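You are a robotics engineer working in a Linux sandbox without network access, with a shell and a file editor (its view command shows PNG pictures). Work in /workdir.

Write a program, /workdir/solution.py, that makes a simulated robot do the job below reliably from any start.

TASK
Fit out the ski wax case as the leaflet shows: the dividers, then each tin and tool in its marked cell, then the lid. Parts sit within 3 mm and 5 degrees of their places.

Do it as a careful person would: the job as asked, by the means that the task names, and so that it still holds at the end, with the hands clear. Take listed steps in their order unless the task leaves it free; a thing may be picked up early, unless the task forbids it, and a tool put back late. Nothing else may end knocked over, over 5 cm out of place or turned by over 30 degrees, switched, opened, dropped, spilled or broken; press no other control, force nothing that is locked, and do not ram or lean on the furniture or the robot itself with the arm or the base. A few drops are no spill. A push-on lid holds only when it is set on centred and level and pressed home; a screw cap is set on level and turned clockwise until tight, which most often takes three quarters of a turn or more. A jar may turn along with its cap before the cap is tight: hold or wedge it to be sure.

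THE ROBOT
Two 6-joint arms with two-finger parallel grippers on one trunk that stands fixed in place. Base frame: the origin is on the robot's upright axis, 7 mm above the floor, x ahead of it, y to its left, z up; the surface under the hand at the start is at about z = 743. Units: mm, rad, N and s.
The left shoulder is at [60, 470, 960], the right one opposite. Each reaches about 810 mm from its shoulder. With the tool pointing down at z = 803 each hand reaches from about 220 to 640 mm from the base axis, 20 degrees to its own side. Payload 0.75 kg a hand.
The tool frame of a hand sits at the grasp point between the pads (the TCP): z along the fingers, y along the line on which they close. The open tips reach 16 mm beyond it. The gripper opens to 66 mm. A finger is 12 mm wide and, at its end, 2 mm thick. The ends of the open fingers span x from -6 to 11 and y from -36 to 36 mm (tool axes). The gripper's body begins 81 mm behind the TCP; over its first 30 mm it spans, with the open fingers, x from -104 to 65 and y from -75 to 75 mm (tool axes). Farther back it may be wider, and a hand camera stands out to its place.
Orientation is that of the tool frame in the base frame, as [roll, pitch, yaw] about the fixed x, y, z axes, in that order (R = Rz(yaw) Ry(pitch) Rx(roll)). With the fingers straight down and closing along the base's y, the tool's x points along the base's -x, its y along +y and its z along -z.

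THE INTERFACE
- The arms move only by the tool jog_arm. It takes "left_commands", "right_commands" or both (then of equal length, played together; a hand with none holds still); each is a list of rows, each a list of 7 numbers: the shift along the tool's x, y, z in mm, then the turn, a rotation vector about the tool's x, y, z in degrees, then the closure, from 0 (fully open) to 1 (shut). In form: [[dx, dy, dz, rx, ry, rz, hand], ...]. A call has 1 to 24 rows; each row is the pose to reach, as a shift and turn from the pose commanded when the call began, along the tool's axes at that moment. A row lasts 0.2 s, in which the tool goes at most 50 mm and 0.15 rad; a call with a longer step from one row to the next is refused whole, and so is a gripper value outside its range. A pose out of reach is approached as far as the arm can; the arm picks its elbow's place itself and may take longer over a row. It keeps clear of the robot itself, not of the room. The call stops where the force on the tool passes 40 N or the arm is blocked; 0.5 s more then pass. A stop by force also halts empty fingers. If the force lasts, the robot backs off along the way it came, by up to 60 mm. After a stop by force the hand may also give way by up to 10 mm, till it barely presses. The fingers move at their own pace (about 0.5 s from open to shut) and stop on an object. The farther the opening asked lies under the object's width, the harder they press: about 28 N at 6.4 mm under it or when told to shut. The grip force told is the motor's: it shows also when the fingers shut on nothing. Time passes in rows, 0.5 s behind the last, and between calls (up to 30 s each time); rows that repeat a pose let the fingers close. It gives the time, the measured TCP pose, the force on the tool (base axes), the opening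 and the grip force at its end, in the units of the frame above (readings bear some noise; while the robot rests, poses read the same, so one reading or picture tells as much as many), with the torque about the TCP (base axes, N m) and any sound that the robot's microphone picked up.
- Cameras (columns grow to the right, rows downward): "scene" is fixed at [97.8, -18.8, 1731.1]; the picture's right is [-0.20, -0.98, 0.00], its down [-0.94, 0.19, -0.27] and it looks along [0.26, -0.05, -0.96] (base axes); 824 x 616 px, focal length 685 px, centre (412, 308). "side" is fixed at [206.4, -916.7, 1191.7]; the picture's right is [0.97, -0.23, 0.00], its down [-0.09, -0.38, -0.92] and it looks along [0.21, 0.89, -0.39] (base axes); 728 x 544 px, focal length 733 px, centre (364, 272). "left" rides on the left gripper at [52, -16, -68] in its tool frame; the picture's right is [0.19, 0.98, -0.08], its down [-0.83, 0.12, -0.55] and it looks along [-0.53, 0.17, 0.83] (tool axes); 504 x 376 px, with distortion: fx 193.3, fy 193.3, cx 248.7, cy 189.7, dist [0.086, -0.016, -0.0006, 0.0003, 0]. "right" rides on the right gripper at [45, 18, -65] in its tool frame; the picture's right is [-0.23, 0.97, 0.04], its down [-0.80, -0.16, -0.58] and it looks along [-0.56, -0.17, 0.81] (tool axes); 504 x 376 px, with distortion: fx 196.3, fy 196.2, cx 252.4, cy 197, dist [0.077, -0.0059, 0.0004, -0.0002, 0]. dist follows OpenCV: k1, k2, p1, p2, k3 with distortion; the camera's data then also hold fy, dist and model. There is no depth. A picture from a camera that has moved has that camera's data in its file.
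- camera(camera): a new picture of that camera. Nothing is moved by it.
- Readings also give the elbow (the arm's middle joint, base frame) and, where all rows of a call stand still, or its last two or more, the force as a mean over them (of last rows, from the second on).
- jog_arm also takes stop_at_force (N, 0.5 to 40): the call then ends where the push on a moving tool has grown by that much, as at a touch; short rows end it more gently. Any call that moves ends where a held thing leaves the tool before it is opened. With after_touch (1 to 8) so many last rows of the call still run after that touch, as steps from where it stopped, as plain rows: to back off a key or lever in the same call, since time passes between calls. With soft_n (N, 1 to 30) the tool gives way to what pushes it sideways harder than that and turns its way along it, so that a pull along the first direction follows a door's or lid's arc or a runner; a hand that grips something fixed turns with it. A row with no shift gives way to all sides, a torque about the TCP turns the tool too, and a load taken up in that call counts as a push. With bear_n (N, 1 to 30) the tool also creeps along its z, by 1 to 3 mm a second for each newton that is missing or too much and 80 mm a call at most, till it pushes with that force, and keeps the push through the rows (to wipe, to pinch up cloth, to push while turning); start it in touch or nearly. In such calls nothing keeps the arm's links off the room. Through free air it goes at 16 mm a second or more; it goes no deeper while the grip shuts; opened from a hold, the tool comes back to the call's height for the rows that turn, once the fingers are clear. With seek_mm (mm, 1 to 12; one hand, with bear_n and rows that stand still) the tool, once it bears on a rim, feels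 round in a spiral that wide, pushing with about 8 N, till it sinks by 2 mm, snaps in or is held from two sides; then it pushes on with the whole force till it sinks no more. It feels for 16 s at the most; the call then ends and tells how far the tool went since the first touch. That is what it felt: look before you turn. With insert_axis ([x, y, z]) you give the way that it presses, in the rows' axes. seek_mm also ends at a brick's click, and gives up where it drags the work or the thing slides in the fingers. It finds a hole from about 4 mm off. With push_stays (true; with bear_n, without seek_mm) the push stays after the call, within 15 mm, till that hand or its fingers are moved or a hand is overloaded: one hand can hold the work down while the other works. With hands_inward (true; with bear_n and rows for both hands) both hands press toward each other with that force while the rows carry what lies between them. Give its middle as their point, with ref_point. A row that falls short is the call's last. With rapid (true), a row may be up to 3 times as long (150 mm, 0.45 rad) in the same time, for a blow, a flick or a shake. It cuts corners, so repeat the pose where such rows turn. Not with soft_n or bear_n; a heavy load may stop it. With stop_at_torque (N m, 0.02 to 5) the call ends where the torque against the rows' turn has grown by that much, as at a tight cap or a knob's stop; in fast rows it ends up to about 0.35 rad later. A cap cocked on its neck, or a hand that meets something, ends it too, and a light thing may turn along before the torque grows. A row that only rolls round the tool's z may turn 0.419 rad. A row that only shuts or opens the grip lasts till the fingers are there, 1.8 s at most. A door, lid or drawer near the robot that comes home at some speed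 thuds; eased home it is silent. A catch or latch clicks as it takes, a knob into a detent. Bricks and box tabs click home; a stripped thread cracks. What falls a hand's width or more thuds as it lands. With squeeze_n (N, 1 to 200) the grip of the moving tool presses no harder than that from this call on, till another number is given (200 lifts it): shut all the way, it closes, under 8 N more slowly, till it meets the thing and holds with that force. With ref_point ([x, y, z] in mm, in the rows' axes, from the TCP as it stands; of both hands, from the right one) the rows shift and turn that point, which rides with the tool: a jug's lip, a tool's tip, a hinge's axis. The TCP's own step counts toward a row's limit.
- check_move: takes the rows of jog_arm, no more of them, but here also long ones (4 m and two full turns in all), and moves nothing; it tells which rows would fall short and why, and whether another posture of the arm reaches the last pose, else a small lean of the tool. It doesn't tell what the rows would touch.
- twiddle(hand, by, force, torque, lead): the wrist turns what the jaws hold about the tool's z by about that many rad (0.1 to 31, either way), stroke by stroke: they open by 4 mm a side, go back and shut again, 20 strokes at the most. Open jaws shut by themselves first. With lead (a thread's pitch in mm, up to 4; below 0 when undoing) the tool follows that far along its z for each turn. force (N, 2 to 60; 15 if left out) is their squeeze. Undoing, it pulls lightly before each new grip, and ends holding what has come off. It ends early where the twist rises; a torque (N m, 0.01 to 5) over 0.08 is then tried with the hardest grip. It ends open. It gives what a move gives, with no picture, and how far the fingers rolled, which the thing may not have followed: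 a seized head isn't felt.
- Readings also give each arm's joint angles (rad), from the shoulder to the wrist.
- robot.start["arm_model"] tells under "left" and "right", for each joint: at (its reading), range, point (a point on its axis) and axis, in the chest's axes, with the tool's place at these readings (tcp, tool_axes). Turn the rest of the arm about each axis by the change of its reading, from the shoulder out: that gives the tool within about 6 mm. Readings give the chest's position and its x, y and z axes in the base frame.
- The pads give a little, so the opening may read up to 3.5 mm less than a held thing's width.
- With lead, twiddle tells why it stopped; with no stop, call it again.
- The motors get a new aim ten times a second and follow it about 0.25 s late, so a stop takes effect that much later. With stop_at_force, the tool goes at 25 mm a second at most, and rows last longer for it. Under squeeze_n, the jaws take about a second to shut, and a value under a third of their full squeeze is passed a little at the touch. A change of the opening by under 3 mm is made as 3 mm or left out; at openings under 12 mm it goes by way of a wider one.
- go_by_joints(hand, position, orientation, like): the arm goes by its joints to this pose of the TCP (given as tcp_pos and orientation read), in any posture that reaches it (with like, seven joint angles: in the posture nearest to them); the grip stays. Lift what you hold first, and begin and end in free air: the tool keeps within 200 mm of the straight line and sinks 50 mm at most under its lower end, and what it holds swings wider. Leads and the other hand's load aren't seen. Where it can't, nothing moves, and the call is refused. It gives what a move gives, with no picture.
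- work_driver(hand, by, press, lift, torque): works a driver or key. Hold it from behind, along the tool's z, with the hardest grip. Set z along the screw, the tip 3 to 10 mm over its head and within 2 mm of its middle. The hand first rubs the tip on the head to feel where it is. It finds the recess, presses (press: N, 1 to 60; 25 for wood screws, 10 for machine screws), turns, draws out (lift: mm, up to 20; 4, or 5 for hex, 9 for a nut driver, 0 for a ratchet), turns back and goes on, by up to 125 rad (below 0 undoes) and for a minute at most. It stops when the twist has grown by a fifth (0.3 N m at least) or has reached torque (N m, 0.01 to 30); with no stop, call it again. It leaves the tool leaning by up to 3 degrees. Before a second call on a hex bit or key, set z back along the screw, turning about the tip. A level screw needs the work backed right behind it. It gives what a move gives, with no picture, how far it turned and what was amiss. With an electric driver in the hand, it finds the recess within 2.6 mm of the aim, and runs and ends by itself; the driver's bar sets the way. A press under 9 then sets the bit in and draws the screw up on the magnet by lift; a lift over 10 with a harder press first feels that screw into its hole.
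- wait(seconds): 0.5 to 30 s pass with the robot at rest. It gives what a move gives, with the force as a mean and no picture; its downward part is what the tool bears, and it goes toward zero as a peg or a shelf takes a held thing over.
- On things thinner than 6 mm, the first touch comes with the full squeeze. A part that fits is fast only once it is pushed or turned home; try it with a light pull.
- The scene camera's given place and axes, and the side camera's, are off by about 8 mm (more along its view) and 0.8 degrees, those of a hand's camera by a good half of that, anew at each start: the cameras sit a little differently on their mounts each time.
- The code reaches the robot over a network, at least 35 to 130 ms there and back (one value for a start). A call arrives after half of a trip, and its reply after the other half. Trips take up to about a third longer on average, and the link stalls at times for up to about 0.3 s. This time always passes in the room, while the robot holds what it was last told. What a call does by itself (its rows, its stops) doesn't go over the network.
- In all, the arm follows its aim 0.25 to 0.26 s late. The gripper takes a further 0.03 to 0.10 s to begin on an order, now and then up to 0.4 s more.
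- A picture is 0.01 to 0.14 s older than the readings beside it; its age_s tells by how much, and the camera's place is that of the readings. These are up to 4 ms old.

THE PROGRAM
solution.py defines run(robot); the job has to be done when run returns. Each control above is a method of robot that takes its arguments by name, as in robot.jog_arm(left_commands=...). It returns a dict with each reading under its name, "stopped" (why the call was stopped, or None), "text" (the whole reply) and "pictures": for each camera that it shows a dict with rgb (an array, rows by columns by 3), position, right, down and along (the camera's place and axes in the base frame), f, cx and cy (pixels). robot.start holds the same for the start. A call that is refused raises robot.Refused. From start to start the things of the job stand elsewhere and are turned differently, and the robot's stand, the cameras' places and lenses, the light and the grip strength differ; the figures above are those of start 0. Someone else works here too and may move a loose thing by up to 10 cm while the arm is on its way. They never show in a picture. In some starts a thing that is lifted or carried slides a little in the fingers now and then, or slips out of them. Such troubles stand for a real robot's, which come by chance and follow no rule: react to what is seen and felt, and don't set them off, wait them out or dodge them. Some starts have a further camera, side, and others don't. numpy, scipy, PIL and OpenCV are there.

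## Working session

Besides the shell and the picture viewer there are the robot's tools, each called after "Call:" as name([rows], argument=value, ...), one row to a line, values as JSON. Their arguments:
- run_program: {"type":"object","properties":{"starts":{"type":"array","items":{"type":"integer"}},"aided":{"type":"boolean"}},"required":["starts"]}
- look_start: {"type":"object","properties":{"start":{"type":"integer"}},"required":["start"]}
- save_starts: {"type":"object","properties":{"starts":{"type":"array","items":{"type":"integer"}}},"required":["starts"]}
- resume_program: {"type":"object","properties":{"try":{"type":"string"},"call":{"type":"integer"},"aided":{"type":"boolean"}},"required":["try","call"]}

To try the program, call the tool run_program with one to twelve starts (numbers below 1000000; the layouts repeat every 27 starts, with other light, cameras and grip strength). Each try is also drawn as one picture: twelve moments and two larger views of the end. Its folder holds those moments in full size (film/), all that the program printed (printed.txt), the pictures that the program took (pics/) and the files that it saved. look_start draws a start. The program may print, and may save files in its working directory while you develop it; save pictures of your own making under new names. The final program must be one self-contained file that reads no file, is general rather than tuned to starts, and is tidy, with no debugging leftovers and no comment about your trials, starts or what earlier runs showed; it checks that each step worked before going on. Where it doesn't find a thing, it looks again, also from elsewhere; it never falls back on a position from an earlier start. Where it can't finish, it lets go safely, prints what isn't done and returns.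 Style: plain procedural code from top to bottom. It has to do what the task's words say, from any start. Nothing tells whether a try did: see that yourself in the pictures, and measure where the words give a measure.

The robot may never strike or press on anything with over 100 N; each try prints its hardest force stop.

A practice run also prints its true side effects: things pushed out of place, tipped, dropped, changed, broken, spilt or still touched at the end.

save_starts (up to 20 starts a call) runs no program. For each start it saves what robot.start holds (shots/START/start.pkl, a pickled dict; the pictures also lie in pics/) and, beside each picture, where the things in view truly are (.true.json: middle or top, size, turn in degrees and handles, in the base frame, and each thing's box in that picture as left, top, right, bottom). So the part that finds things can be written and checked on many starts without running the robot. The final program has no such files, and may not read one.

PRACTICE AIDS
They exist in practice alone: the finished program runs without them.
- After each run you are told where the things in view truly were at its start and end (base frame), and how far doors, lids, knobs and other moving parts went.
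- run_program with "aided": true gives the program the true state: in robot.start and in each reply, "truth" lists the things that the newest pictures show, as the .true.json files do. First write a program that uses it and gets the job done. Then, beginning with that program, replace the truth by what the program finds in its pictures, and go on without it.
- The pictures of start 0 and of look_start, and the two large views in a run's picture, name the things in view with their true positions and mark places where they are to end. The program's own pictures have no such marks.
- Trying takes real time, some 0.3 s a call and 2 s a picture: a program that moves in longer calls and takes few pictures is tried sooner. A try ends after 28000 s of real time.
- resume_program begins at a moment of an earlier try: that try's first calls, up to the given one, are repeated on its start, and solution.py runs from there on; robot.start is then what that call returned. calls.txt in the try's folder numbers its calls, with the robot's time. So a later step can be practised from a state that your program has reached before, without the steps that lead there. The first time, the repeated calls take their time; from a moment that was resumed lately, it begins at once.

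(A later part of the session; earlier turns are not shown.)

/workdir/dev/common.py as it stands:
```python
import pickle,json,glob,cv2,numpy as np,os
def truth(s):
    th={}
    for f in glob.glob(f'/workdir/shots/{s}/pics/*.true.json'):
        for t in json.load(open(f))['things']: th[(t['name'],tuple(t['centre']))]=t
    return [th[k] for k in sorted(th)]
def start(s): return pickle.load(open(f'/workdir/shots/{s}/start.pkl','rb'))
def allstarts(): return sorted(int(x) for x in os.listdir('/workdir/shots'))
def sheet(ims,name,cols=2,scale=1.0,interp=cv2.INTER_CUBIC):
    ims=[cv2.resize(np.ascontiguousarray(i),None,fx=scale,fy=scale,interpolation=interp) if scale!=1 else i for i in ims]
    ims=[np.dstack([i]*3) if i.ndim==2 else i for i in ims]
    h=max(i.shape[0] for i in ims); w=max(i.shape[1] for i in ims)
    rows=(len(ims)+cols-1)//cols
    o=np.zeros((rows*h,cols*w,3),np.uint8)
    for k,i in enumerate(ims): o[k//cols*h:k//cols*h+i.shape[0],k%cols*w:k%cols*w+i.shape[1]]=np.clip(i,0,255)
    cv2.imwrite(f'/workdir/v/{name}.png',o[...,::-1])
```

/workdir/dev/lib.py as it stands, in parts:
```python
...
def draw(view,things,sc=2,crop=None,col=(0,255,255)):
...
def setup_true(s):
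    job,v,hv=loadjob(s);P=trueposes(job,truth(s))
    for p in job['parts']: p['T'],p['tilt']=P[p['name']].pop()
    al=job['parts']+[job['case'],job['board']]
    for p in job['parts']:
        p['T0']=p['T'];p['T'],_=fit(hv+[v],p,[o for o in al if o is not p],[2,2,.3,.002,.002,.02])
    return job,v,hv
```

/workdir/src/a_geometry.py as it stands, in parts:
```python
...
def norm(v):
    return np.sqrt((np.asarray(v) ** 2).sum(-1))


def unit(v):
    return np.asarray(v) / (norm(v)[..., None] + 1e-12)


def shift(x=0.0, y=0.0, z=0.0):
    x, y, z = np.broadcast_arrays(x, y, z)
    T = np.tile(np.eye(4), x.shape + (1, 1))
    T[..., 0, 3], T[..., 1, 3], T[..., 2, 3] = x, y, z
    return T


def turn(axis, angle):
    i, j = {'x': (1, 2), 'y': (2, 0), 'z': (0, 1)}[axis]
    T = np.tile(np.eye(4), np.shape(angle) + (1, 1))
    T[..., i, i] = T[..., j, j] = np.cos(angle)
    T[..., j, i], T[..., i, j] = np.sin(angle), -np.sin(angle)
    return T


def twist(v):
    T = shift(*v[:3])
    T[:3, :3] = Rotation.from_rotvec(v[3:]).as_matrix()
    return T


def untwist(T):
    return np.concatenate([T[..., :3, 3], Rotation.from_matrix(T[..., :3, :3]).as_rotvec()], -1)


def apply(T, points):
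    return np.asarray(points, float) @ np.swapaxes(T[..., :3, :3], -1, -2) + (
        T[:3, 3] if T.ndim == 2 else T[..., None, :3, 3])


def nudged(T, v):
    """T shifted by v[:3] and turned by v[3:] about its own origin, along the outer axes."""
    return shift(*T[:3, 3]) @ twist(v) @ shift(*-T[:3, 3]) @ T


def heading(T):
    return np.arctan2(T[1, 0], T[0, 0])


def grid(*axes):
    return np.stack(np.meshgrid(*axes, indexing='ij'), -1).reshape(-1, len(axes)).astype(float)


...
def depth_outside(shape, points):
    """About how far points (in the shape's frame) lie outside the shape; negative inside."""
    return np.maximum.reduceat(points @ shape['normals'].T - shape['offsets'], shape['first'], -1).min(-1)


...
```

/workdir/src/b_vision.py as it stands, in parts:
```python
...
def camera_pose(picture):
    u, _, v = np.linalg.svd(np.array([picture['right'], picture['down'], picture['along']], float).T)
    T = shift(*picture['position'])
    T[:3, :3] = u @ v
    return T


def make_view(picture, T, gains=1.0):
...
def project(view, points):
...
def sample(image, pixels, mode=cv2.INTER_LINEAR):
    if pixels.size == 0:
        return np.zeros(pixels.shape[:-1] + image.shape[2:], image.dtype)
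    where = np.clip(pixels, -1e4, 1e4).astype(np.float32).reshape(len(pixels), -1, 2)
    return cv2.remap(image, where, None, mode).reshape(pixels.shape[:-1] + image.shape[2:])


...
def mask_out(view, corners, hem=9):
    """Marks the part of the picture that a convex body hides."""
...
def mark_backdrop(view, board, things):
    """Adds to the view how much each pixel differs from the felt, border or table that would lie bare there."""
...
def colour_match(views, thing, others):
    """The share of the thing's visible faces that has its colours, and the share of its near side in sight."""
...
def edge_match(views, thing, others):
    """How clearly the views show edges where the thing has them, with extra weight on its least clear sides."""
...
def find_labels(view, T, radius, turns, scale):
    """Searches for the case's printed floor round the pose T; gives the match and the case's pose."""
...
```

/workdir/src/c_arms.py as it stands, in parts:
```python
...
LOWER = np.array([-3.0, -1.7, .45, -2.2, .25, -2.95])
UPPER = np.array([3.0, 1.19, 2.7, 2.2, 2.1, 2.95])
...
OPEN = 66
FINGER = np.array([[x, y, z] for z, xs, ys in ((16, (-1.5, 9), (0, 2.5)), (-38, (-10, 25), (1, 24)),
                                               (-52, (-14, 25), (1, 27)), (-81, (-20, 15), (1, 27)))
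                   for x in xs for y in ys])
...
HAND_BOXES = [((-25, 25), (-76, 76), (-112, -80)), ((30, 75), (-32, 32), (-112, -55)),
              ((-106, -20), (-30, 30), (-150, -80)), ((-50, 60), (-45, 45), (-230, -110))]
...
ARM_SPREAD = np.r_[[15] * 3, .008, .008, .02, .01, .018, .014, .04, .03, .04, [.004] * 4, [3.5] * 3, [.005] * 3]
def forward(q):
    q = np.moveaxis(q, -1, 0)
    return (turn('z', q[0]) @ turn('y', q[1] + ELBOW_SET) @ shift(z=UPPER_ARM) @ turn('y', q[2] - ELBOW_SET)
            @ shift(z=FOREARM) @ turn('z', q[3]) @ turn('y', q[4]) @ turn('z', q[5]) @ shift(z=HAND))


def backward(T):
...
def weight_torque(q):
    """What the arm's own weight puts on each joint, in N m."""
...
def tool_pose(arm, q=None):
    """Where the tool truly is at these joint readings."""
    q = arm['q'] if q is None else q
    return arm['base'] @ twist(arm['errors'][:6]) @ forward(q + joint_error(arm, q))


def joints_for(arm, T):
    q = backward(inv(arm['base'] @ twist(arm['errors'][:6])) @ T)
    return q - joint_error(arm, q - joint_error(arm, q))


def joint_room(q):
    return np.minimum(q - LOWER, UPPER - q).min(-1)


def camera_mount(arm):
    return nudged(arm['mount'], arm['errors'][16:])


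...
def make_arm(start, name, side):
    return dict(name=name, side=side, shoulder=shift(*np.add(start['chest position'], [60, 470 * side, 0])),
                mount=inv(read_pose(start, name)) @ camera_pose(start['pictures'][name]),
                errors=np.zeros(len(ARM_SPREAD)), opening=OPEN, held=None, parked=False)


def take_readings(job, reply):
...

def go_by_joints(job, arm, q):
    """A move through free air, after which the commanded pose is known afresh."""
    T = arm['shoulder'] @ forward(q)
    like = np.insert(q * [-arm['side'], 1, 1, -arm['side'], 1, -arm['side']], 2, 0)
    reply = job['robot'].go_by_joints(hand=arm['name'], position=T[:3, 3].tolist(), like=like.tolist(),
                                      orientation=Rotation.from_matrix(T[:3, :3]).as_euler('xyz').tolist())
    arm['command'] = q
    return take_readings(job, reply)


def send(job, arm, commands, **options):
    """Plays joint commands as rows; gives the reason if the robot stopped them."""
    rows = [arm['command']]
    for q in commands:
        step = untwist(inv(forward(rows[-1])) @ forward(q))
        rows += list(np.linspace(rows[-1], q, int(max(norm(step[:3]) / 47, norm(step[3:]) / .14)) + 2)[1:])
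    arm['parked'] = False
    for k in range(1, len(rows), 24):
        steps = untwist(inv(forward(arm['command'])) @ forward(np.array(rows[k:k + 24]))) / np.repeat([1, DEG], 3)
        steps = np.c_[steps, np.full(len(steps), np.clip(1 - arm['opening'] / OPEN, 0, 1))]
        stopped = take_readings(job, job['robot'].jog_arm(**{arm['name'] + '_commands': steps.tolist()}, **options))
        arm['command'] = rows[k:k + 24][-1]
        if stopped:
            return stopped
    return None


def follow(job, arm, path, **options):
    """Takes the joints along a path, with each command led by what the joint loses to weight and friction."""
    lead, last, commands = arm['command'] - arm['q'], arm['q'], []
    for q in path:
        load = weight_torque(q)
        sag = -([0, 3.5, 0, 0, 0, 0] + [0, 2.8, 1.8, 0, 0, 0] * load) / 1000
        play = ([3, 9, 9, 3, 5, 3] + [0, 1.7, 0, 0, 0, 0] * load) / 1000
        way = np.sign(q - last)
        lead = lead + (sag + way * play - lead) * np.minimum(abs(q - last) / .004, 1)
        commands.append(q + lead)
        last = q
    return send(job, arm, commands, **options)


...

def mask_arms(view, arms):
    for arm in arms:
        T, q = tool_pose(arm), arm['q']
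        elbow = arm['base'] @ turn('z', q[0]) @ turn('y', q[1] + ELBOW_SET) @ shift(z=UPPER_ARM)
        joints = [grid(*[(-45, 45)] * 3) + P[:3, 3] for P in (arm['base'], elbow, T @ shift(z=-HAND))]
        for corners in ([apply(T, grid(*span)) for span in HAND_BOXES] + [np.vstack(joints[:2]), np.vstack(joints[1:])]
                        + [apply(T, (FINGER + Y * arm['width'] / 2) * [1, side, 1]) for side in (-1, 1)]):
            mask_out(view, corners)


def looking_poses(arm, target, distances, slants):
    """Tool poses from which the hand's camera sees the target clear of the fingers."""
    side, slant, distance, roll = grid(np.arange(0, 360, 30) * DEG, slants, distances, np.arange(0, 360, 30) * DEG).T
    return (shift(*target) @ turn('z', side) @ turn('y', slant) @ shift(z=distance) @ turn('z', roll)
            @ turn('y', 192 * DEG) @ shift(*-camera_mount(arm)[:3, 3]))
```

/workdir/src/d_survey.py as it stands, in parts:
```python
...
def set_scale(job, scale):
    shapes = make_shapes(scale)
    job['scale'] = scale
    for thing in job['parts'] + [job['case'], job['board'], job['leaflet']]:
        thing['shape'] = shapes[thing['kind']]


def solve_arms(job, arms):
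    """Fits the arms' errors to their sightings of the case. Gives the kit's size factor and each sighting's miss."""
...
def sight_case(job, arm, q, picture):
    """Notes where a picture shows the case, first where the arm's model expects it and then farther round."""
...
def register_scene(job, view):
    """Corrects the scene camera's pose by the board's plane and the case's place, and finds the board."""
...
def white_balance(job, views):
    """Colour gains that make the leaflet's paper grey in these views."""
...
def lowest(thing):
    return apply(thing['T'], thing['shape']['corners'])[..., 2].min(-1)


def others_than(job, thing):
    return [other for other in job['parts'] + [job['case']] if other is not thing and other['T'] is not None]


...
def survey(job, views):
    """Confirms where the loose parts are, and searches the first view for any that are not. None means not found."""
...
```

```bash
cd /workdir/src; python - <<'E'
s=open('c_arms.py').read()
a=s.index("def go_by_joints(");b=s.index("def mask_arms(")
s=s[:a]+'''def go_by_joints(job, arm, q):
    """A move through free air, after which the commanded pose is known afresh."""
    T = arm['shoulder'] @ forward(q)
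    like = np.insert(q * [-arm['side'], 1, 1, -arm['side'], 1, -arm['side']], 2, 0)
    reply = job['robot'].go_by_joints(hand=arm['name'], position=T[:3, 3].tolist(), like=like.tolist(),
                                      orientation=Rotation.from_matrix(T[:3, :3]).as_euler('xyz').tolist())
    arm['command'] = q
    return not take_readings(job, reply)


def send(job, arm, commands, **options):
    """Plays joint commands as rows. False if the robot stopped them."""
    rows = [arm['command']]
    for q in commands:
        step = untwist(inv(forward(rows[-1])) @ forward(q))
        rows += list(np.linspace(rows[-1], q, int(max(norm(step[:3]) / 45, norm(step[3:]) / .135)) + 2)[1:])
    arm['parked'] = False
    for k in range(1, len(rows), 24):
        steps = untwist(inv(forward(arm['command'])) @ forward(np.array(rows[k:k + 24]))) / np.repeat([1, DEG], 3)
        steps = np.c_[steps, np.full(len(steps), np.clip(1 - arm['opening'] / OPEN, 0, 1))]
        if take_readings(job, job['robot'].jog_arm(**{arm['name'] + '_commands': steps.tolist()}, **options)):
            go_by_joints(job, arm, np.clip(joints_for(arm, shift(z=15) @ tool_pose(arm)), LOWER, UPPER))
            return False
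        arm['command'] = rows[k:k + 24][-1]
    return True


def friction(q):
    """How far each joint rests from its command under the arm's weight, and its play to either side of that."""
    load = weight_torque(q)
    return (-([0, 3.5, 0, 0, 0, 0] + [0, 2.8, 1.8, 0, 0, 0] * load) / 1000,
            ([2.7, 8, 8, 2.5, 4.5, 2.5] + [0, 1.7, 0, 0, 0, 0] * load) / 1000)


def follow(job, arm, path):
    """Takes the joints along a path, with each command led by what the joint loses to weight and friction."""
    lead, last, commands = arm['command'] - arm['q'], arm['q'], []
    for q in np.clip(path, LOWER - .03, UPPER + .03):
        sag, play = friction(q)
        missing = sag + np.sign(q - last) * play - lead
        lead = lead + missing * np.minimum(abs(q - last) / np.where(missing * (q - last) > 0, .003, .04), 1)
        commands.append(np.clip(q + lead, LOWER - .045, UPPER + .03))
        last = q
    return send(job, arm, commands)


def line(A, B, step):
    """Poses from after A up to B, at most step mm apart."""
    v = np.r_[B[:3, 3] - A[:3, 3], untwist(B @ inv(A))[3:]]
    count = int(max(norm(v[:3]), 300 * norm(v[3:])) / step) + 1
    return np.array([nudged(A, v * k / count) for k in range(1, count + 1)])


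def move(job, arm, T, step=20, within=None):
    """A straight move; with within, it is repeated until the tool is that near its aim sideways."""
    for _ in range(6 if within else 1):
        if not follow(job, arm, joints_for(arm, line(tool_pose(arm), T, step))):
            return False
        miss, askew = tool_pose(arm)[:3, 3] - T[:3, 3], untwist(tool_pose(arm) @ inv(T))[3:]
        note('   move', within, miss, askew / DEG)  #DBG
        if not within or norm(np.r_[miss * [1, 1, .3], askew * [20, 20, 60]]) < within:
            break
    return True


def set_fingers(job, arm, opening):
    arm['opening'] = opening
    return send(job, arm, [arm['command']] * 2)


def hand_view(job, arm):
    picture = job['robot'].camera(camera=arm['name'])['pictures'][arm['name']]
    return placed_hand_view(arm, picture, arm['q'])


def placed_hand_view(arm, picture, q):
    view = make_view(picture, tool_pose(arm, q) @ camera_mount(arm), arm['gains'])
    for side in (-1, 1):
        mask_out(view, apply(tool_pose(arm, q), (FINGER + Y * arm['width'] / 2) * [1, side, 1]))
    return view


def scene_view(job):
    view = make_view(job['robot'].camera(camera='scene')['pictures']['scene'], job['scene pose'], job['scene gains'])
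    mask_arms(view, job['arms'])
    return view


'''+s[b:]
s=s.replace("errors=np.zeros(len(ARM_SPREAD)), opening=OPEN,","errors=np.zeros(len(ARM_SPREAD)), gains=np.ones(3), opening=OPEN,")
open('c_arms.py','w').write(s)
E
cat > e_plan.py <<'E'
# ---------------------------------------------------------------- planning

PAD = shift(3.75, 0, 10)
HOVER = 75


def hand_points(opening):
    """Points over the hand's surface in the tool frame, and the room that each should keep."""
    rings = FINGER.reshape(4, 4, 3)[:, [0, 1, 3, 2]]
    rings = np.concatenate([np.linspace(rings[0], rings[1], 14), rings[2:]])
    finger = np.linspace(rings, np.roll(rings, 1, 1), 3, endpoint=False).reshape(-1, 3) + Y * opening / 2
    body = np.concatenate([grid(*[np.linspace(a, b, int((b - a) / 25) + 2) for a, b in span]) for span in HAND_BOXES])
    return np.r_[finger, finger * [1, -1, 1], body], np.r_[np.zeros(2 * len(finger)), np.full(len(body), 5)]


def room(job, points, margins, things):
    """The least distance from the points to the table, board, leaflet and things, up to 30 mm."""
    least = min((points[:, 2] - margins).min() - TABLE * job['scale'], 30)
    for thing in things + [job['board'], job['leaflet']]:
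        local = apply(inv(thing['T']), points)
        near = (abs(local) < thing['shape']['half'] + 30).all(1)
        if near.any():
            least = min(least, (depth_outside(thing['shape'], local[near]) - margins[near]).min())
    return least


def grasps(job, thing):
    """Tool poses in the thing's frame, each with the width between the pads and a cost."""
    top, across, around = thing['shape']['half'][2], [0, 180], range(0, 360, 15)
    grips = {'long': [(x, top - 8.5, 5, across) for x in (-13, 19, -26, 40, -58)],
             'short': [(x, top - 8.5, 5, across) for x in (0, -8, 8, -45, 45, -37, 37)],
             'tin': [(0, top - 15, 36, around), (0, top - 9, 36, around)],
             'flask': [(0, top - 10, 25, around)],
             'lid': [(0, top - 10, 26, around)]}.get(thing['kind'], [(x, top - 14, 36, across) for x in (0, -15, 15)])
    poses, widths, costs = [], [], []
    for x, z, width, bearings in grips:
        bearing, lean = grid(bearings, np.arange(-150, 151, 7.5)).T * DEG
        poses.append(shift(x * job['scale'], 0, z) @ turn('z', bearing) @ turn('y', np.pi + lean) @ inv(PAD))
        widths.append(np.full(len(lean), width * job['scale']))
        costs.append(np.full(len(lean), (x / 40) ** 2 + (z - grips[0][1]) / 8))
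    return np.concatenate(poses), np.concatenate(widths), np.concatenate(costs)


def posture_cost(arm, poses):
    """How awkward it is to work at these tool poses and above them; infinite where the arm can't."""
    cost, slant = np.full(len(poses), np.inf), np.arccos(np.clip(-poses[:, 2, 2], -1, 1))
    able = (slant < 62 * DEG) & (abs(poses[:, 2, 1]) < .45)
    q, high = joints_for(arm, poses[able]), joints_for(arm, shift(z=HOVER) @ poses[able])
    spare = np.minimum(joint_room(q), joint_room(high))
    cost[able] = np.where(spare > .02, (slant[able] / .6) ** 2 + (poses[able, 2, 1] / .25) ** 2
                          + (np.maximum(.3 - spare, 0) / .28) ** 2 + .03 * q[:, 5] ** 2, np.inf)
    return cost


def finger_room(job, thing, T, width, gaps):
    """The best opening at this tool pose, with the cost of how tight it is there."""
    def cost(gap):
        points, margins = hand_points(width + 2 * gap)
        spare = room(job, apply(T, points), margins, others_than(job, thing))
        return np.inf if spare < .5 else 5 / spare ** 1.5 + 5 / gap ** 1.5
    return min((cost(gap), width + 2 * gap) for gap in gaps)


def best_carry(job, thing, start, goals, arms, limit=np.inf):
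    """The cheapest way for one arm to take the thing from the start pose to one of the goals, or None."""
    G, widths, grasp_costs = grasps(job, thing)
    options, known, best = [], {}, None
    for arm in arms:
        picking = grasp_costs + posture_cost(arm, start @ G) + .15 * arm['parked']
        able = np.flatnonzero(picking < limit)
        for goal in goals:
            costs = picking[able] + posture_cost(arm, goal @ G[able])
            options += [(cost, k, arm, goal) for cost, k in zip(costs, able) if cost < limit]

    def tightness(T, k, gaps):
        key = ((T @ G[k]).round(2) + 0).tobytes()
        if key not in known:
            points, margins = hand_points(widths[k] + 4)
            fouls = (depth_outside(thing['shape'], apply(G[k], points)) < margins).any()
            known[key] = (np.inf, 0) if fouls else finger_room(job, thing, T @ G[k], widths[k], gaps)
        return known[key]

    for cost, k, arm, goal in sorted(options, key=lambda option: option[0]):
        if cost + .7 < limit and cost + tightness(start, k, (7, 4.5, 3))[0] + .4 < limit:
            (picking, opening), (placing, release) = tightness(start, k, ()), tightness(goal, k, (5.5, 3))
            if cost + picking + placing < limit:
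                limit = cost + picking + placing
                best = dict(cost=limit, arm=arm, grasp=G[k], width=widths[k], goal=goal, opening=opening, release=release)
    return best


def seats(job, thing):
    """The poses in the case that count as the thing's place."""
    height = thing['shape']['half'][2] + (FLOOR - RIM / 2) * job['scale']
    turns = np.arange(0, 360, dict(tin=15, long=360).get(thing['kind'], 180)) * DEG
    return job['case']['T'] @ shift(*np.multiply(thing['cell'], job['scale']), height) @ turn('z', turns)


def nearest_seat(job, thing, T):
    return min(seats(job, thing), key=lambda seat: norm(untwist(inv(seat) @ T)[3:]))


def free_spots(job, view, thing):
    """Lists of upright poses for the thing on bare felt, one list for each spot."""
    half, board, spots = thing['shape']['half'], job['board'], []
    mark_backdrop(view, board, others_than(job, None))
    taken = ((view['novel'] > .6) | (view['free'] == 0)).astype(np.float32)
    taken = cv2.morphologyEx(taken, cv2.MORPH_OPEN, np.ones((2, 2)))
    footprint = grid(*[np.linspace(-h - 9, h + 9, int(h / 1.5) + 6) for h in half[:2]], [-half[2]])
    places = apply(board['T'], grid(np.arange(-330, 331, 15), np.arange(-135, 136, 10), [0]))
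    for x, y, _ in sorted(places, key=lambda p: np.hypot(p[0] - 60, abs(p[1]) + 470)):
        if len(spots) < 14 and all(norm(poses[0][:2, 3] - [x, y]) > 28 for poses in spots):
            poses = shift(x, y, half[2]) @ turn('z', heading(board['T']) + np.arange(0, 360, 15) * DEG)
            poses = poses[sample(taken, project(view, apply(poses, footprint))).max(1) < .5]
            if len(poses):
                spots.append(poses)
    return spots


def best_relay(job, view, thing, limit):
    """A carry to a free spot from which the thing can then be taken to its seat, or None."""
    best = None
    for poses in free_spots(job, view, thing):
        for goals in [poses] if thing['kind'] == 'tin' else poses[:, None][::1 + len(poses) // 13]:
            second = best_carry(job, thing, goals[0], seats(job, thing), job['arms'], limit - 1)
            first = second and best_carry(job, thing, thing['T'], goals, job['arms'], limit - second['cost'])
            if first:
                best, limit = first, first['cost'] + second['cost']
    return best


def travel(job, arm, T):
    """Takes the hand, and what it holds, to a pose in free air by way of a height that clears everything."""
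    points, margins = hand_points(arm['width'])
    points, margins = points[::3], margins[::3]
    if arm['held']:
        load = apply(arm['hold'], arm['held']['shape']['edges'][::3, :3])
        points, margins = np.r_[points, load], np.r_[margins, np.zeros(len(load))]
    start, goal, things = tool_pose(arm), np.clip(joints_for(arm, T), LOWER, UPPER), others_than(job, arm['held'])
    count = int(max(norm(T[:3, 3] - start[:3, 3]) / 30, abs(goal - arm['q']).max() / .11)) + 2
    direct = tool_pose(arm, np.linspace(arm['q'], goal, count + 1))
    needed = min([16] + [room(job, apply(P, points), margins, things) - 2 for P in (start, T)])
    for height in (0, 50, 80, 110, 140, 170):
        poses = shift(z=np.maximum(height - apply(direct, points)[..., 2].min(1), 0)) @ direct
        if all(room(job, apply(P, points), margins, things) >= needed for P in poses):
            break
    poses = np.concatenate([line(start, poses[0], 25), poses[1:], line(poses[-1], direct[-1], 25)])
    return follow(job, arm, joints_for(arm, poses))


def park(job, arm):
    """Takes the arm aside, out of the scene camera's view and the other arm's way."""
    if not arm['parked']:
        move(job, arm, shift(z=max(160 - tool_pose(arm)[2, 3], 0)) @ tool_pose(arm), 30)
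        go_by_joints(job, arm, parked_joints(arm))
        arm['parked'] = True


def parked_joints(arm):
    return backward(turn('z', .2 * arm['side']) @ shift(260, 0, 120) @ turn('y', np.pi))


def take_turn(job, arm):
    for other in job['arms']:
        if other is not arm:
            park(job, other)


E
cat > f_work.py <<'E'
# ---------------------------------------------------------------- getting ready

def calibration_postures(job, arm):
    """Ten postures, as unlike each other as may be, from which the hand's camera sees the case."""
    poses = looking_poses(arm, job['case']['T'][:3, 3], (200, 270), np.array([0, 18, 36]) * DEG)
    q = joints_for(arm, poses)
    q = q[(joint_room(q) > .12) & (abs(q[:, [3, 5]]) < [1.1, 2.6]).all(1) & (poses[:, 2, 3] > 135) & (poses[:, 2, 2] < -.72)
          & (apply(inv(job['case']['T']), poses[:, :3, 3])[:, 1] < 50)]
    weighted, chosen = q * [2, 2, 1.5, 1.5, 1.5, .7], [0]
    for _ in range(10):
        chosen.append(norm(weighted[:, None] - weighted[chosen]).min(1).argmax())
    return sorted(q[chosen[1:]], key=lambda posture: posture[5])


def calibrate(job):
    """Finds the case, and by it the true poses of both arms and all cameras, and the kit's size. False if that fails."""
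    case, picture = job['case'], job['robot'].camera(camera='scene')['pictures']['scene']
    lowering = shift(z=205 - job['arms'][0]['shoulder'][2, 3])
    view = make_view(picture, lowering @ camera_pose(picture))
    value, case['T'] = find_labels(view, shift(420, 0, RIM / 2 * job['scale']), 330, np.arange(0, 360, 5) * DEG, job['scale'])
    if value < .45:
        return False
    shots = []
    for arm in job['arms']:
        arm.update(base=lowering @ arm['shoulder'], sightings=[], errors=0 * ARM_SPREAD, gains=np.ones(3))
        for q in calibration_postures(job, arm):
            step = untwist(inv(forward(arm['q'])) @ forward(q))
            count = int(max(norm(step[:3]) / 38, norm(step[3:]) / .12, abs(q - arm['q']).max() / .12)) + 3
            poses = tool_pose(arm, np.linspace(arm['q'], q, count)[1:])
            poses[:, 2, 3] = np.maximum(poses[:, 2, 3], 135)
            follow(job, arm, joints_for(arm, poses))
            shots.append((arm, job['robot'].camera(camera=arm['name'])['pictures'][arm['name']], arm['q']))
            sight_case(job, arm, arm['q'], shots[-1][1])
            if arm['sightings']:
                solve_arms(job, [arm])
        park(job, arm)
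        if len(arm['sightings']) < 6:
            return False
    factor, misses = solve_arms(job, job['arms'])
    rise = shift(z=RIM / 2 * job['scale'] * (factor - 1))
    case['T'] = rise @ case['T']
    for arm in job['arms']:
        arm['base'] = rise @ arm['base']
    set_scale(job, job['scale'] * factor)
    register_scene(job, view)
    job['scene gains'] = white_balance(job, [view])
    for arm in job['arms']:
        arm['gains'] = white_balance(job, [placed_hand_view(*shot) for shot in shots if shot[0] is arm])
    note('calibrated', job['scale'], len(misses), np.percentile(misses, [50, 80, 100]), edge_match([view], job['board'], []))  #DBG
    return np.percentile(misses, 80) < 6


def look_over(job, views=()):
    """With both arms aside, brings the case and all loose parts up to date. Gives the scene's view."""
    for arm in job['arms']:
        park(job, arm)
    view = scene_view(job)
    find_case(job, view)
    survey(job, [view, *views])
    snap(job, 'survey', [view], [round(t['match'], 2) for t in job['parts'] if not t['seated']])  #DBG
    return view


def find_case(job, view):
    """Checks in the scene's view that the case is where it was, and searches round there if not."""
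    case = job['case']
    inside = [thing for thing in job['parts'] if thing['seated']]

    def trial(T, spread):
        riding = [dict(thing, T=T @ inv(case['T']) @ thing['T']) for thing in inside]
        T, _ = fit([view], dict(case, T=T), riding, [spread, spread, 0, 0, 0, spread / 150])
        return edge_match([view], dict(case, T=T), riding) * colour_match([view], dict(case, T=T), riding)[0], T

    value, T = trial(case['T'], 3)
    note('find_case', value, untwist(inv(case['T']) @ T))  #DBG
    if value < .42:
        starts = [nudged(case['T'], [x, y, 0, 0, 0, angle]) for x, y, angle in
                  grid(range(-100, 101, 25), range(-100, 101, 25), np.arange(-.5, .51, .25)) if np.hypot(x, y) < 115]
        value, T = trial(max((trial(T, 12) for T in starts), key=lambda found: found[0])[1], 3)
    if norm(apply(T - case['T'], case['shape']['corners'])).max() > 3:
        move_case(job, T)


def move_case(job, T):
    for thing in job['parts']:
        if thing['seated']:
            thing['T'] = T @ inv(job['case']['T']) @ thing['T']
    job['case']['T'] = T


def track_case(job, views):
    """Refines the case's pose from a hand's views. False if it isn't there."""
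    case, others = job['case'], others_than(job, job['case'])
    T, _ = fit(views, case, others, [2, 2, 0, 0, 0, .012])
    value = edge_match(views, dict(case, T=T), others)
    note('  track_case', value, untwist(inv(case['T']) @ T) * [1, 1, 1, 57, 57, 57])  #DBG
    if value > .4:
        move_case(job, T)
    return value > .4


# ---------------------------------------------------------------- picking and placing

def refine(job, views, thing):
    """Refines a loose part's pose, and which way round it is, from close views. False if it isn't there."""
    others, guesses = others_than(job, thing), []
    lean = .12 if thing['kind'] == 'flask' or thing['lifted'] else .006
    flips = [np.eye(4)] + [turn('z', np.pi)] * (thing['kind'] == 'long')
    for flip in flips:
        guess = dict(thing, T=thing['T'] @ flip)
        for spread in (4, 1.5):
            guess['T'], _ = fit(views, guess, others, [spread, spread, 1 + 20 * lean, lean, lean,
                                                       .6 * spread / thing['shape']['half'].max() * (thing['kind'] != 'tin' or abs(thing['T'][2, 2]) < .9)])
        guesses.append((edge_match(views, guess, others), guess))
    edges, best = max(guesses, key=lambda guess: guess[0])
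    colour, share = colour_match(views, best, others)
    note('  refine', thing['name'], [g[0] for g in guesses], colour, share, best['T'][:3, 3] - thing['T'][:3, 3], lowest(best))  #DBG
    if edges > .45 and colour > .5 and share > .2:
        thing['T'] = best['T']
        return True
    return False


def pick(job, thing, plan):
    """Looks closely at the thing, grips it and lifts it. Gives the plan as carried out, or None."""
    arm, views = plan['arm'], []
    take_turn(job, arm)
    arm['opening'] = OPEN
    for height, back in ((HOVER + 15, 35), (HOVER - 20, 0)):
        T = thing['T'] @ plan['grasp']
        travel(job, arm, shift(*back * unit(T[:2, 0]), height) @ T)
        views.append(hand_view(job, arm))
    found = refine(job, views, thing)
    for other in others_than(job, thing)[:-1]:
        if not other['seated'] and depth_outside(other['shape'], apply(inv(other['T']), thing['T'][:3, 3])) < 50:
            refine(job, views, other)
    snap(job, 'pick ' + thing['name'], views, found)  #DBG
    if not found:
        return None
    T = thing['T'] @ plan['grasp']
    tightness, arm['opening'] = finger_room(job, thing, T, plan['width'], (7, 5.5, 4.5, 3))
    if tightness == np.inf or joint_room(joints_for(arm, T)) < -.02:
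        return None
    over = apply(thing['T'], thing['shape']['corners'])[:, 2].max() - apply(T, FINGER)[:, 2].min()
    move(job, arm, shift(z=over + 6) @ T, 12, within=1)
    move(job, arm, T, 6, within=1.2)
    if norm(tool_pose(arm)[:3, 3] - T[:3, 3]) < 3.5:
        hold = inv(tool_pose(arm)) @ thing['T']
        set_fingers(job, arm, 0)
        note('  gripped', arm['width'], plan['width'], untwist(hold @ plan['grasp']), tool_pose(arm)[:3, 3] - T[:3, 3])  #DBG
        if -4 < arm['width'] - plan['width'] < 3:
            slid = untwist(hold @ plan['grasp']) * [1, 0, 1, 0, 1, 0]
            arm.update(held=thing, hold=twist(slid) @ inv(plan['grasp']), grip=arm['width'])
            thing['lifted'] = True
            move(job, arm, shift(z=15) @ tool_pose(arm), 5)
            move(job, arm, shift(z=HOVER) @ T, 15)
            return plan
        set_fingers(job, arm, plan['opening'])
    move(job, arm, shift(z=HOVER) @ T, 10)
    return None


def still_held(arm):
    return abs(arm['width'] - arm['grip']) < 2


def track_held(job, arm, view):
    """Measures how the thing lies between the pads, where it may have slid or swung."""
    thing, axes = arm['held'], tool_pose(arm)[:3, :3]
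    others = [other for other in others_than(job, thing) if other['seated']]
    spin = .02 if thing['kind'] in ('flask', 'lid') else .004
    guesses = [dict(thing, T=fit([view], thing, others, spread, axes)[0])
               for spread in ([.5, .5, .4, .005, .006, spin], [4, .5, 4, .005, .1, spin])]
    values = [edge_match([view], guess, others) for guess in guesses]
    note('  held', values, [untwist(inv(tool_pose(arm)) @ g['T'] @ inv(arm['hold'])) * [1, 1, 1, 57, 57, 57] for g in guesses])  #DBG
    thing['T'] = guesses[int(values[1] > values[0] + .06)]['T']
    arm['hold'] = inv(tool_pose(arm)) @ thing['T']


def feel_in(job, arm, goal):
    """Circles the held thing on what it rests on, in ever wider turns, until it sinks. False if it doesn't."""
    thing, centre = arm['held'], arm['command']
    height, T = thing['T'][2, 3], tool_pose(arm)
    for radius in np.arange(1.5, 7, .5):
        angle = np.arange(1, 13) * np.pi / 6
        poses = shift(radius * np.cos(angle), radius * np.sin(angle), 0) @ T
        if not send(job, arm, centre + np.clip(joints_for(arm, poses), LOWER, UPPER) - joints_for(arm, T)):
            return False
        note('   feel', radius, untwist(inv(goal) @ thing['T']) * [1, 1, 1, 57, 57, 57], arm['force'])  #DBG
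        if thing['T'][2, 3] < height - 2.5:
            return send(job, arm, [centre])
    send(job, arm, [centre])
    return False


def lower(job, arm, goal, heights):
    """Lowers the held thing on to the goal by way of these heights above it, feeling its way where it is held up."""
    thing = arm['held']
    for height in heights:
        move(job, arm, shift(z=height) @ goal @ inv(arm['hold']), 2.5)
        note('  lower', height, untwist(inv(goal) @ thing['T']) * [1, 1, 1, 57, 57, 57], arm['force'])  #DBG
        if thing['T'][2, 3] - goal[2, 3] > max(height, 0) + 3.5 and not feel_in(job, arm, goal):
            return False
        snap(job, 'lower', [hand_view(job, arm)], height)  #DBG
    return True


def let_go(job, arm, opening):
    thing = arm['held']
    arm['held'] = None
    set_fingers(job, arm, opening)
    T = tool_pose(arm)
    move(job, arm, shift(z=25) @ T, 5)
    move(job, arm, shift(z=HOVER) @ T, 20)
    set_fingers(job, arm, OPEN)


def put_in(job, plan):
    """Takes the held thing to its seat and lets it go there. False if it is lost on the way or won't go in."""
    arm, thing = plan['arm'], plan['arm']['held']
    depth = (RIM - FLOOR) * job['scale']

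    def aim(height):
        return shift(z=height) @ nearest_seat(job, thing, plan['goal']) @ inv(arm['hold'])

    high = 45 if thing['kind'] in DIVIDERS else HOVER
    travel(job, arm, aim(high))
    for height in (high, depth + 5):
        move(job, arm, aim(height), 12, within=1.5)
        if not still_held(arm):
            return False
        view = hand_view(job, arm)
        track_held(job, arm, view)
        if thing['kind'] != 'lid':
            track_case(job, [view])
        snap(job, 'hover ' + thing['name'], [view], height)  #DBG
    move(job, arm, aim(depth + 3), 5, within=.5 if thing['kind'] in DIVIDERS + ('lid',) else .9)
    seat = nearest_seat(job, thing, plan['goal'])
    done = lower(job, arm, seat, [depth - 8, depth - 19, -4])
    let_go(job, arm, plan['release'])
    view = hand_view(job, arm)
    thing['T'], thing['seated'] = seat, True
    track_case(job, [view])
    T, _ = fit([view], thing, others_than(job, thing), [2, 2, 3, .04, .04, .02])
    note('  placed', done, untwist(inv(thing['T']) @ T) * [1, 1, 1, 57, 57, 57], edge_match([view], dict(thing, T=T), others_than(job, thing)))  #DBG
    thing['T'] = T
    snap(job, 'placed ' + thing['name'], [view], done)  #DBG
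    return done


def put_down(job, plan):
    arm = plan['arm']
    travel(job, arm, shift(z=HOVER) @ plan['goal'] @ inv(arm['hold']))
    track_held(job, arm, hand_view(job, arm))
    move(job, arm, shift(z=8) @ plan['goal'] @ inv(arm['hold']), 15, within=1.5)
    lower(job, arm, plan['goal'], [-2])
    let_go(job, arm, plan['release'])


def fit_part(job, thing):
    for _ in range(4):
        if thing['T'] is None:
            look_over(job)
            continue
        plan, relay = best_carry(job, thing, thing['T'], seats(job, thing), job['arms']), None
        if not plan or plan['cost'] > 6:
            relay = best_relay(job, look_over(job), thing, plan['cost'] - 1 if plan else 30)
        note('PLAN', thing['name'], [p and (p['arm']['name'], p['cost'], p['opening'], p['release'], np.arccos(-p['grasp'][2, 2]) / DEG, (p['grasp'] @ PAD)[:3, 3]) for p in (plan, relay)])  #DBG
        plan = (relay or plan) and pick(job, thing, relay or plan)
        if plan and relay:
            put_down(job, plan)
        elif plan and (put_in(job, plan) or thing['seated']):
            return True
        else:
            for arm in job['arms']:
                arm['held'] = None
            look_over(job)
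    return False


def run(robot):
    job = dict(robot=robot, arms=[make_arm(robot.start, 'left', 1), make_arm(robot.start, 'right', -1)],
               case=dict(name='case', kind='case', colour='walnut', seated=False), board=dict(kind='board'), leaflet=dict(kind='leaflet'),
               parts=[dict(name=name, kind=kind, colour=colour, cell=(x, y), T=None, match=0, seated=False, lifted=False)
                      for name, kind, colour, x, y in STEPS])
    set_scale(job, .96)
    take_readings(job, robot.start)
    for arm in job['arms']:
        arm['parked'] = go_by_joints(job, arm, parked_joints(arm))
    if calibrate(job) or calibrate(job):
        look_over(job)
        for thing in job['parts']:
            if not fit_part(job, thing):
                break
E
cat > ../dev/hooks.py <<'E'


# ---- development hooks
import pickle as _pk, time as _tm, traceback as _tb
_LOG=open('log.txt','w');_N=[0,0,0.,None,_tm.time()]
def _f(a):
    if isinstance(a,(float,np.floating)): return '%.2f'%a
    if isinstance(a,np.ndarray) and a.ndim==1: return '['+' '.join('%.1f'%x for x in a)+']'
    if isinstance(a,(list,tuple)): return '('+' '.join(map(_f,a))+')'
    return str(a)
def note(*a): print(*map(_f,a),file=_LOG,flush=True)
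def snap(job,tag,views,*a):
    _N[0]+=1;note('#%d c%d t%d'%(_N[0],_N[1],_N[2]),tag,*a)
    V=[{**{k:x for k,x in v.items() if k!='novel'},'rgb':cv2.imencode('.png',v['rgb'].astype('u1'))[1],'free':cv2.imencode('.png',v['free'])[1]} for v in views]
    _pk.dump(({k:x for k,x in job.items() if k not in('robot','last scene')},tag,V,_N[3]),open('snap%03d.pkl'%_N[0],'wb'))
class _R:
    def __init__(s,r): s.r=r;s.start=r.start;s.Refused=r.Refused
    def __getattr__(s,n):
        def f(**k):
            _N[1]+=1;r=getattr(s.r,n)(**k);_N[2]=r.get('time',_N[2]);_N[3]=r.get('truth',_N[3])
            if r.get('stopped'): note('STOPPED',n,r['stopped'])
            for l in r.get('text','').split('\n'):
                if 'sound' in l or 'heard' in l: note('SOUND',l)
            return r
        return f
_run=run
def run(robot):
    try: _run(_R(robot))
    except Exception: note(_tb.format_exc());raise
    finally: note('END',_N[1],_N[2],_tm.time()-_N[4],_tm.process_time())
E
cat > ../build.py <<'E'
import glob,sys
s=''.join(open(f).read() for f in sorted(glob.glob('/workdir/src/[a-y]_*.py')))
if 'final' in sys.argv: s=''.join(l for l in s.splitlines(True) if '#DBG' not in l)
else: s+=open('/workdir/dev/hooks.py').read()
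open('/workdir/solution.py','w').write(s);compile(s,'s','exec');print(s.count('\n'),'lines')
E
cd ..; python build.py; cat >> dev/lib.py <<'E'
def _f(a):
    if isinstance(a,(float,np.floating)): return '%.2f'%a
    if isinstance(a,np.ndarray) and a.ndim==1: return '['+' '.join('%.1f'%x for x in a)+']'
    if isinstance(a,(list,tuple)): return '('+' '.join(map(_f,a))+')'
    return str(a)
def note(*a): print(*map(_f,a))
def snap(*a): pass
def loadsnap(run,n):
    job,tag,V,tr=pickle.load(open(glob.glob(f'/workdir/runs/*{run}')[-1]+f'/snap{n:03d}.pkl','rb'));set_scale(job,job['scale']);job['truth']=tr
    for v in V: v['rgb']=cv2.imdecode(v['rgb'],1).astype('f');v['free']=cv2.imdecode(v['free'],0)
    return job,tag,V
E
cat > dev/show.py <<'E'
# show.py run:n,n,n ... [-raw] [-s scale] : overlay sheet -> v/a.png
from lib import *
ims=[];A=sys.argv[1:];sc=float(A[A.index('-s')+1]) if '-s' in A else 1
for a in A:
    if ':' not in a: continue
    run,ns=a.split(':')
    for n in ns.split(','):
        job,tag,V=loadsnap(run.replace('_','_start'),int(n))
        for v in V:
            im=draw(v,[] if '-raw' in A else others_than(job,None),sc,(job['board']['T'][:3,3],int(504*sc),int(376*sc)) if v['dist'] is None else None)
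            ims.append(cv2.putText(np.ascontiguousarray(im),f'{run}:{n} {tag}',(5,im.shape[0]-8),0,.5,(255,255,0),1))
sheet(ims,'a',min(len(ims),int(3.1/sc)))
E
cd dev; cat > t.py <<'E'
from lib import *
for s in (0,21,25,17):
    job,v,hv=setup_true(s);t0=time.time();o=[]
    for a in job['arms']: a['parked']=True
    for th in job['parts']:
        p=best_carry(job,th,th['T'],seats(job,th),job['arms']);r=None
        if not p or p['cost']>6: r=best_relay(job,v,th,30)
        o.append(th['name'][:3]+':'+'/'.join('%s%.1f@%d'%(p['arm']['name'][0],p['cost'],np.arccos(-p['grasp'][2,2])/DEG) if p else '-' for p in ((p,r) if r else (p,))))
        th['T']=seats(job,th)[0];th['seated']=True
    print(s,round(time.time()-t0),*o)
E
python t.py; cat ev1.txt
```

```text
1340 lines
0 13 lon:r3.7@14 lon:r2.3@14 sho:l5.0@15 sho:r4.0@15 blu:l1.5@7 gre:l3.4@29 whi:r2.6@22 yel:l2.2@14 red:l6.4@22/l1.3@7 pur:r5.4@29 bru:r1.6@0 cor:r3.1@14 fla:r1.0@0 lid:r0.9@0
21 19 lon:l2.2@0 lon:l1.9@0 sho:l2.3@0 sho:l2.7@7 blu:l1.4@0 gre:l1.3@0 whi:l1.3@0 yel:l1.3@0 red:l5.1@22 pur:l2.0@0 bru:l12.9@29 cor:l4.8@15 fla:r1.9@14 lid:r2.4@22
25 30 lon:-/r5.5@37 lon:-/r3.2@22 sho:l5.2@29 sho:l6.4@29 blu:l2.2@15 gre:l4.6@29 whi:l4.9@29 yel:l3.8@29 red:- pur:-/r8.5@52 bru:- cor:- fla:r1.0@0 lid:r1.0@7
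17 20 lon:l1.8@7 lon:l2.1@14 sho:l4.3@7 sho:l3.3@14 blu:l1.3@0 gre:l1.8@7 whi:l2.1@15 yel:l1.5@7 red:l3.2@7 pur:l4.2@14 bru:- cor:l9.5@29/l3.3@29 fla:r2.0@14 lid:r2.6@29
4 0.80 ['brush e999 m0 true e65 c76 o48']
9 0.38 ['cork e463 m26 true e89 c78 o9']
15 0.46 ['white tin e12 m38 true e94 c97 o5', 'yellow tin e177 m26 true e73 c41 o96']
```

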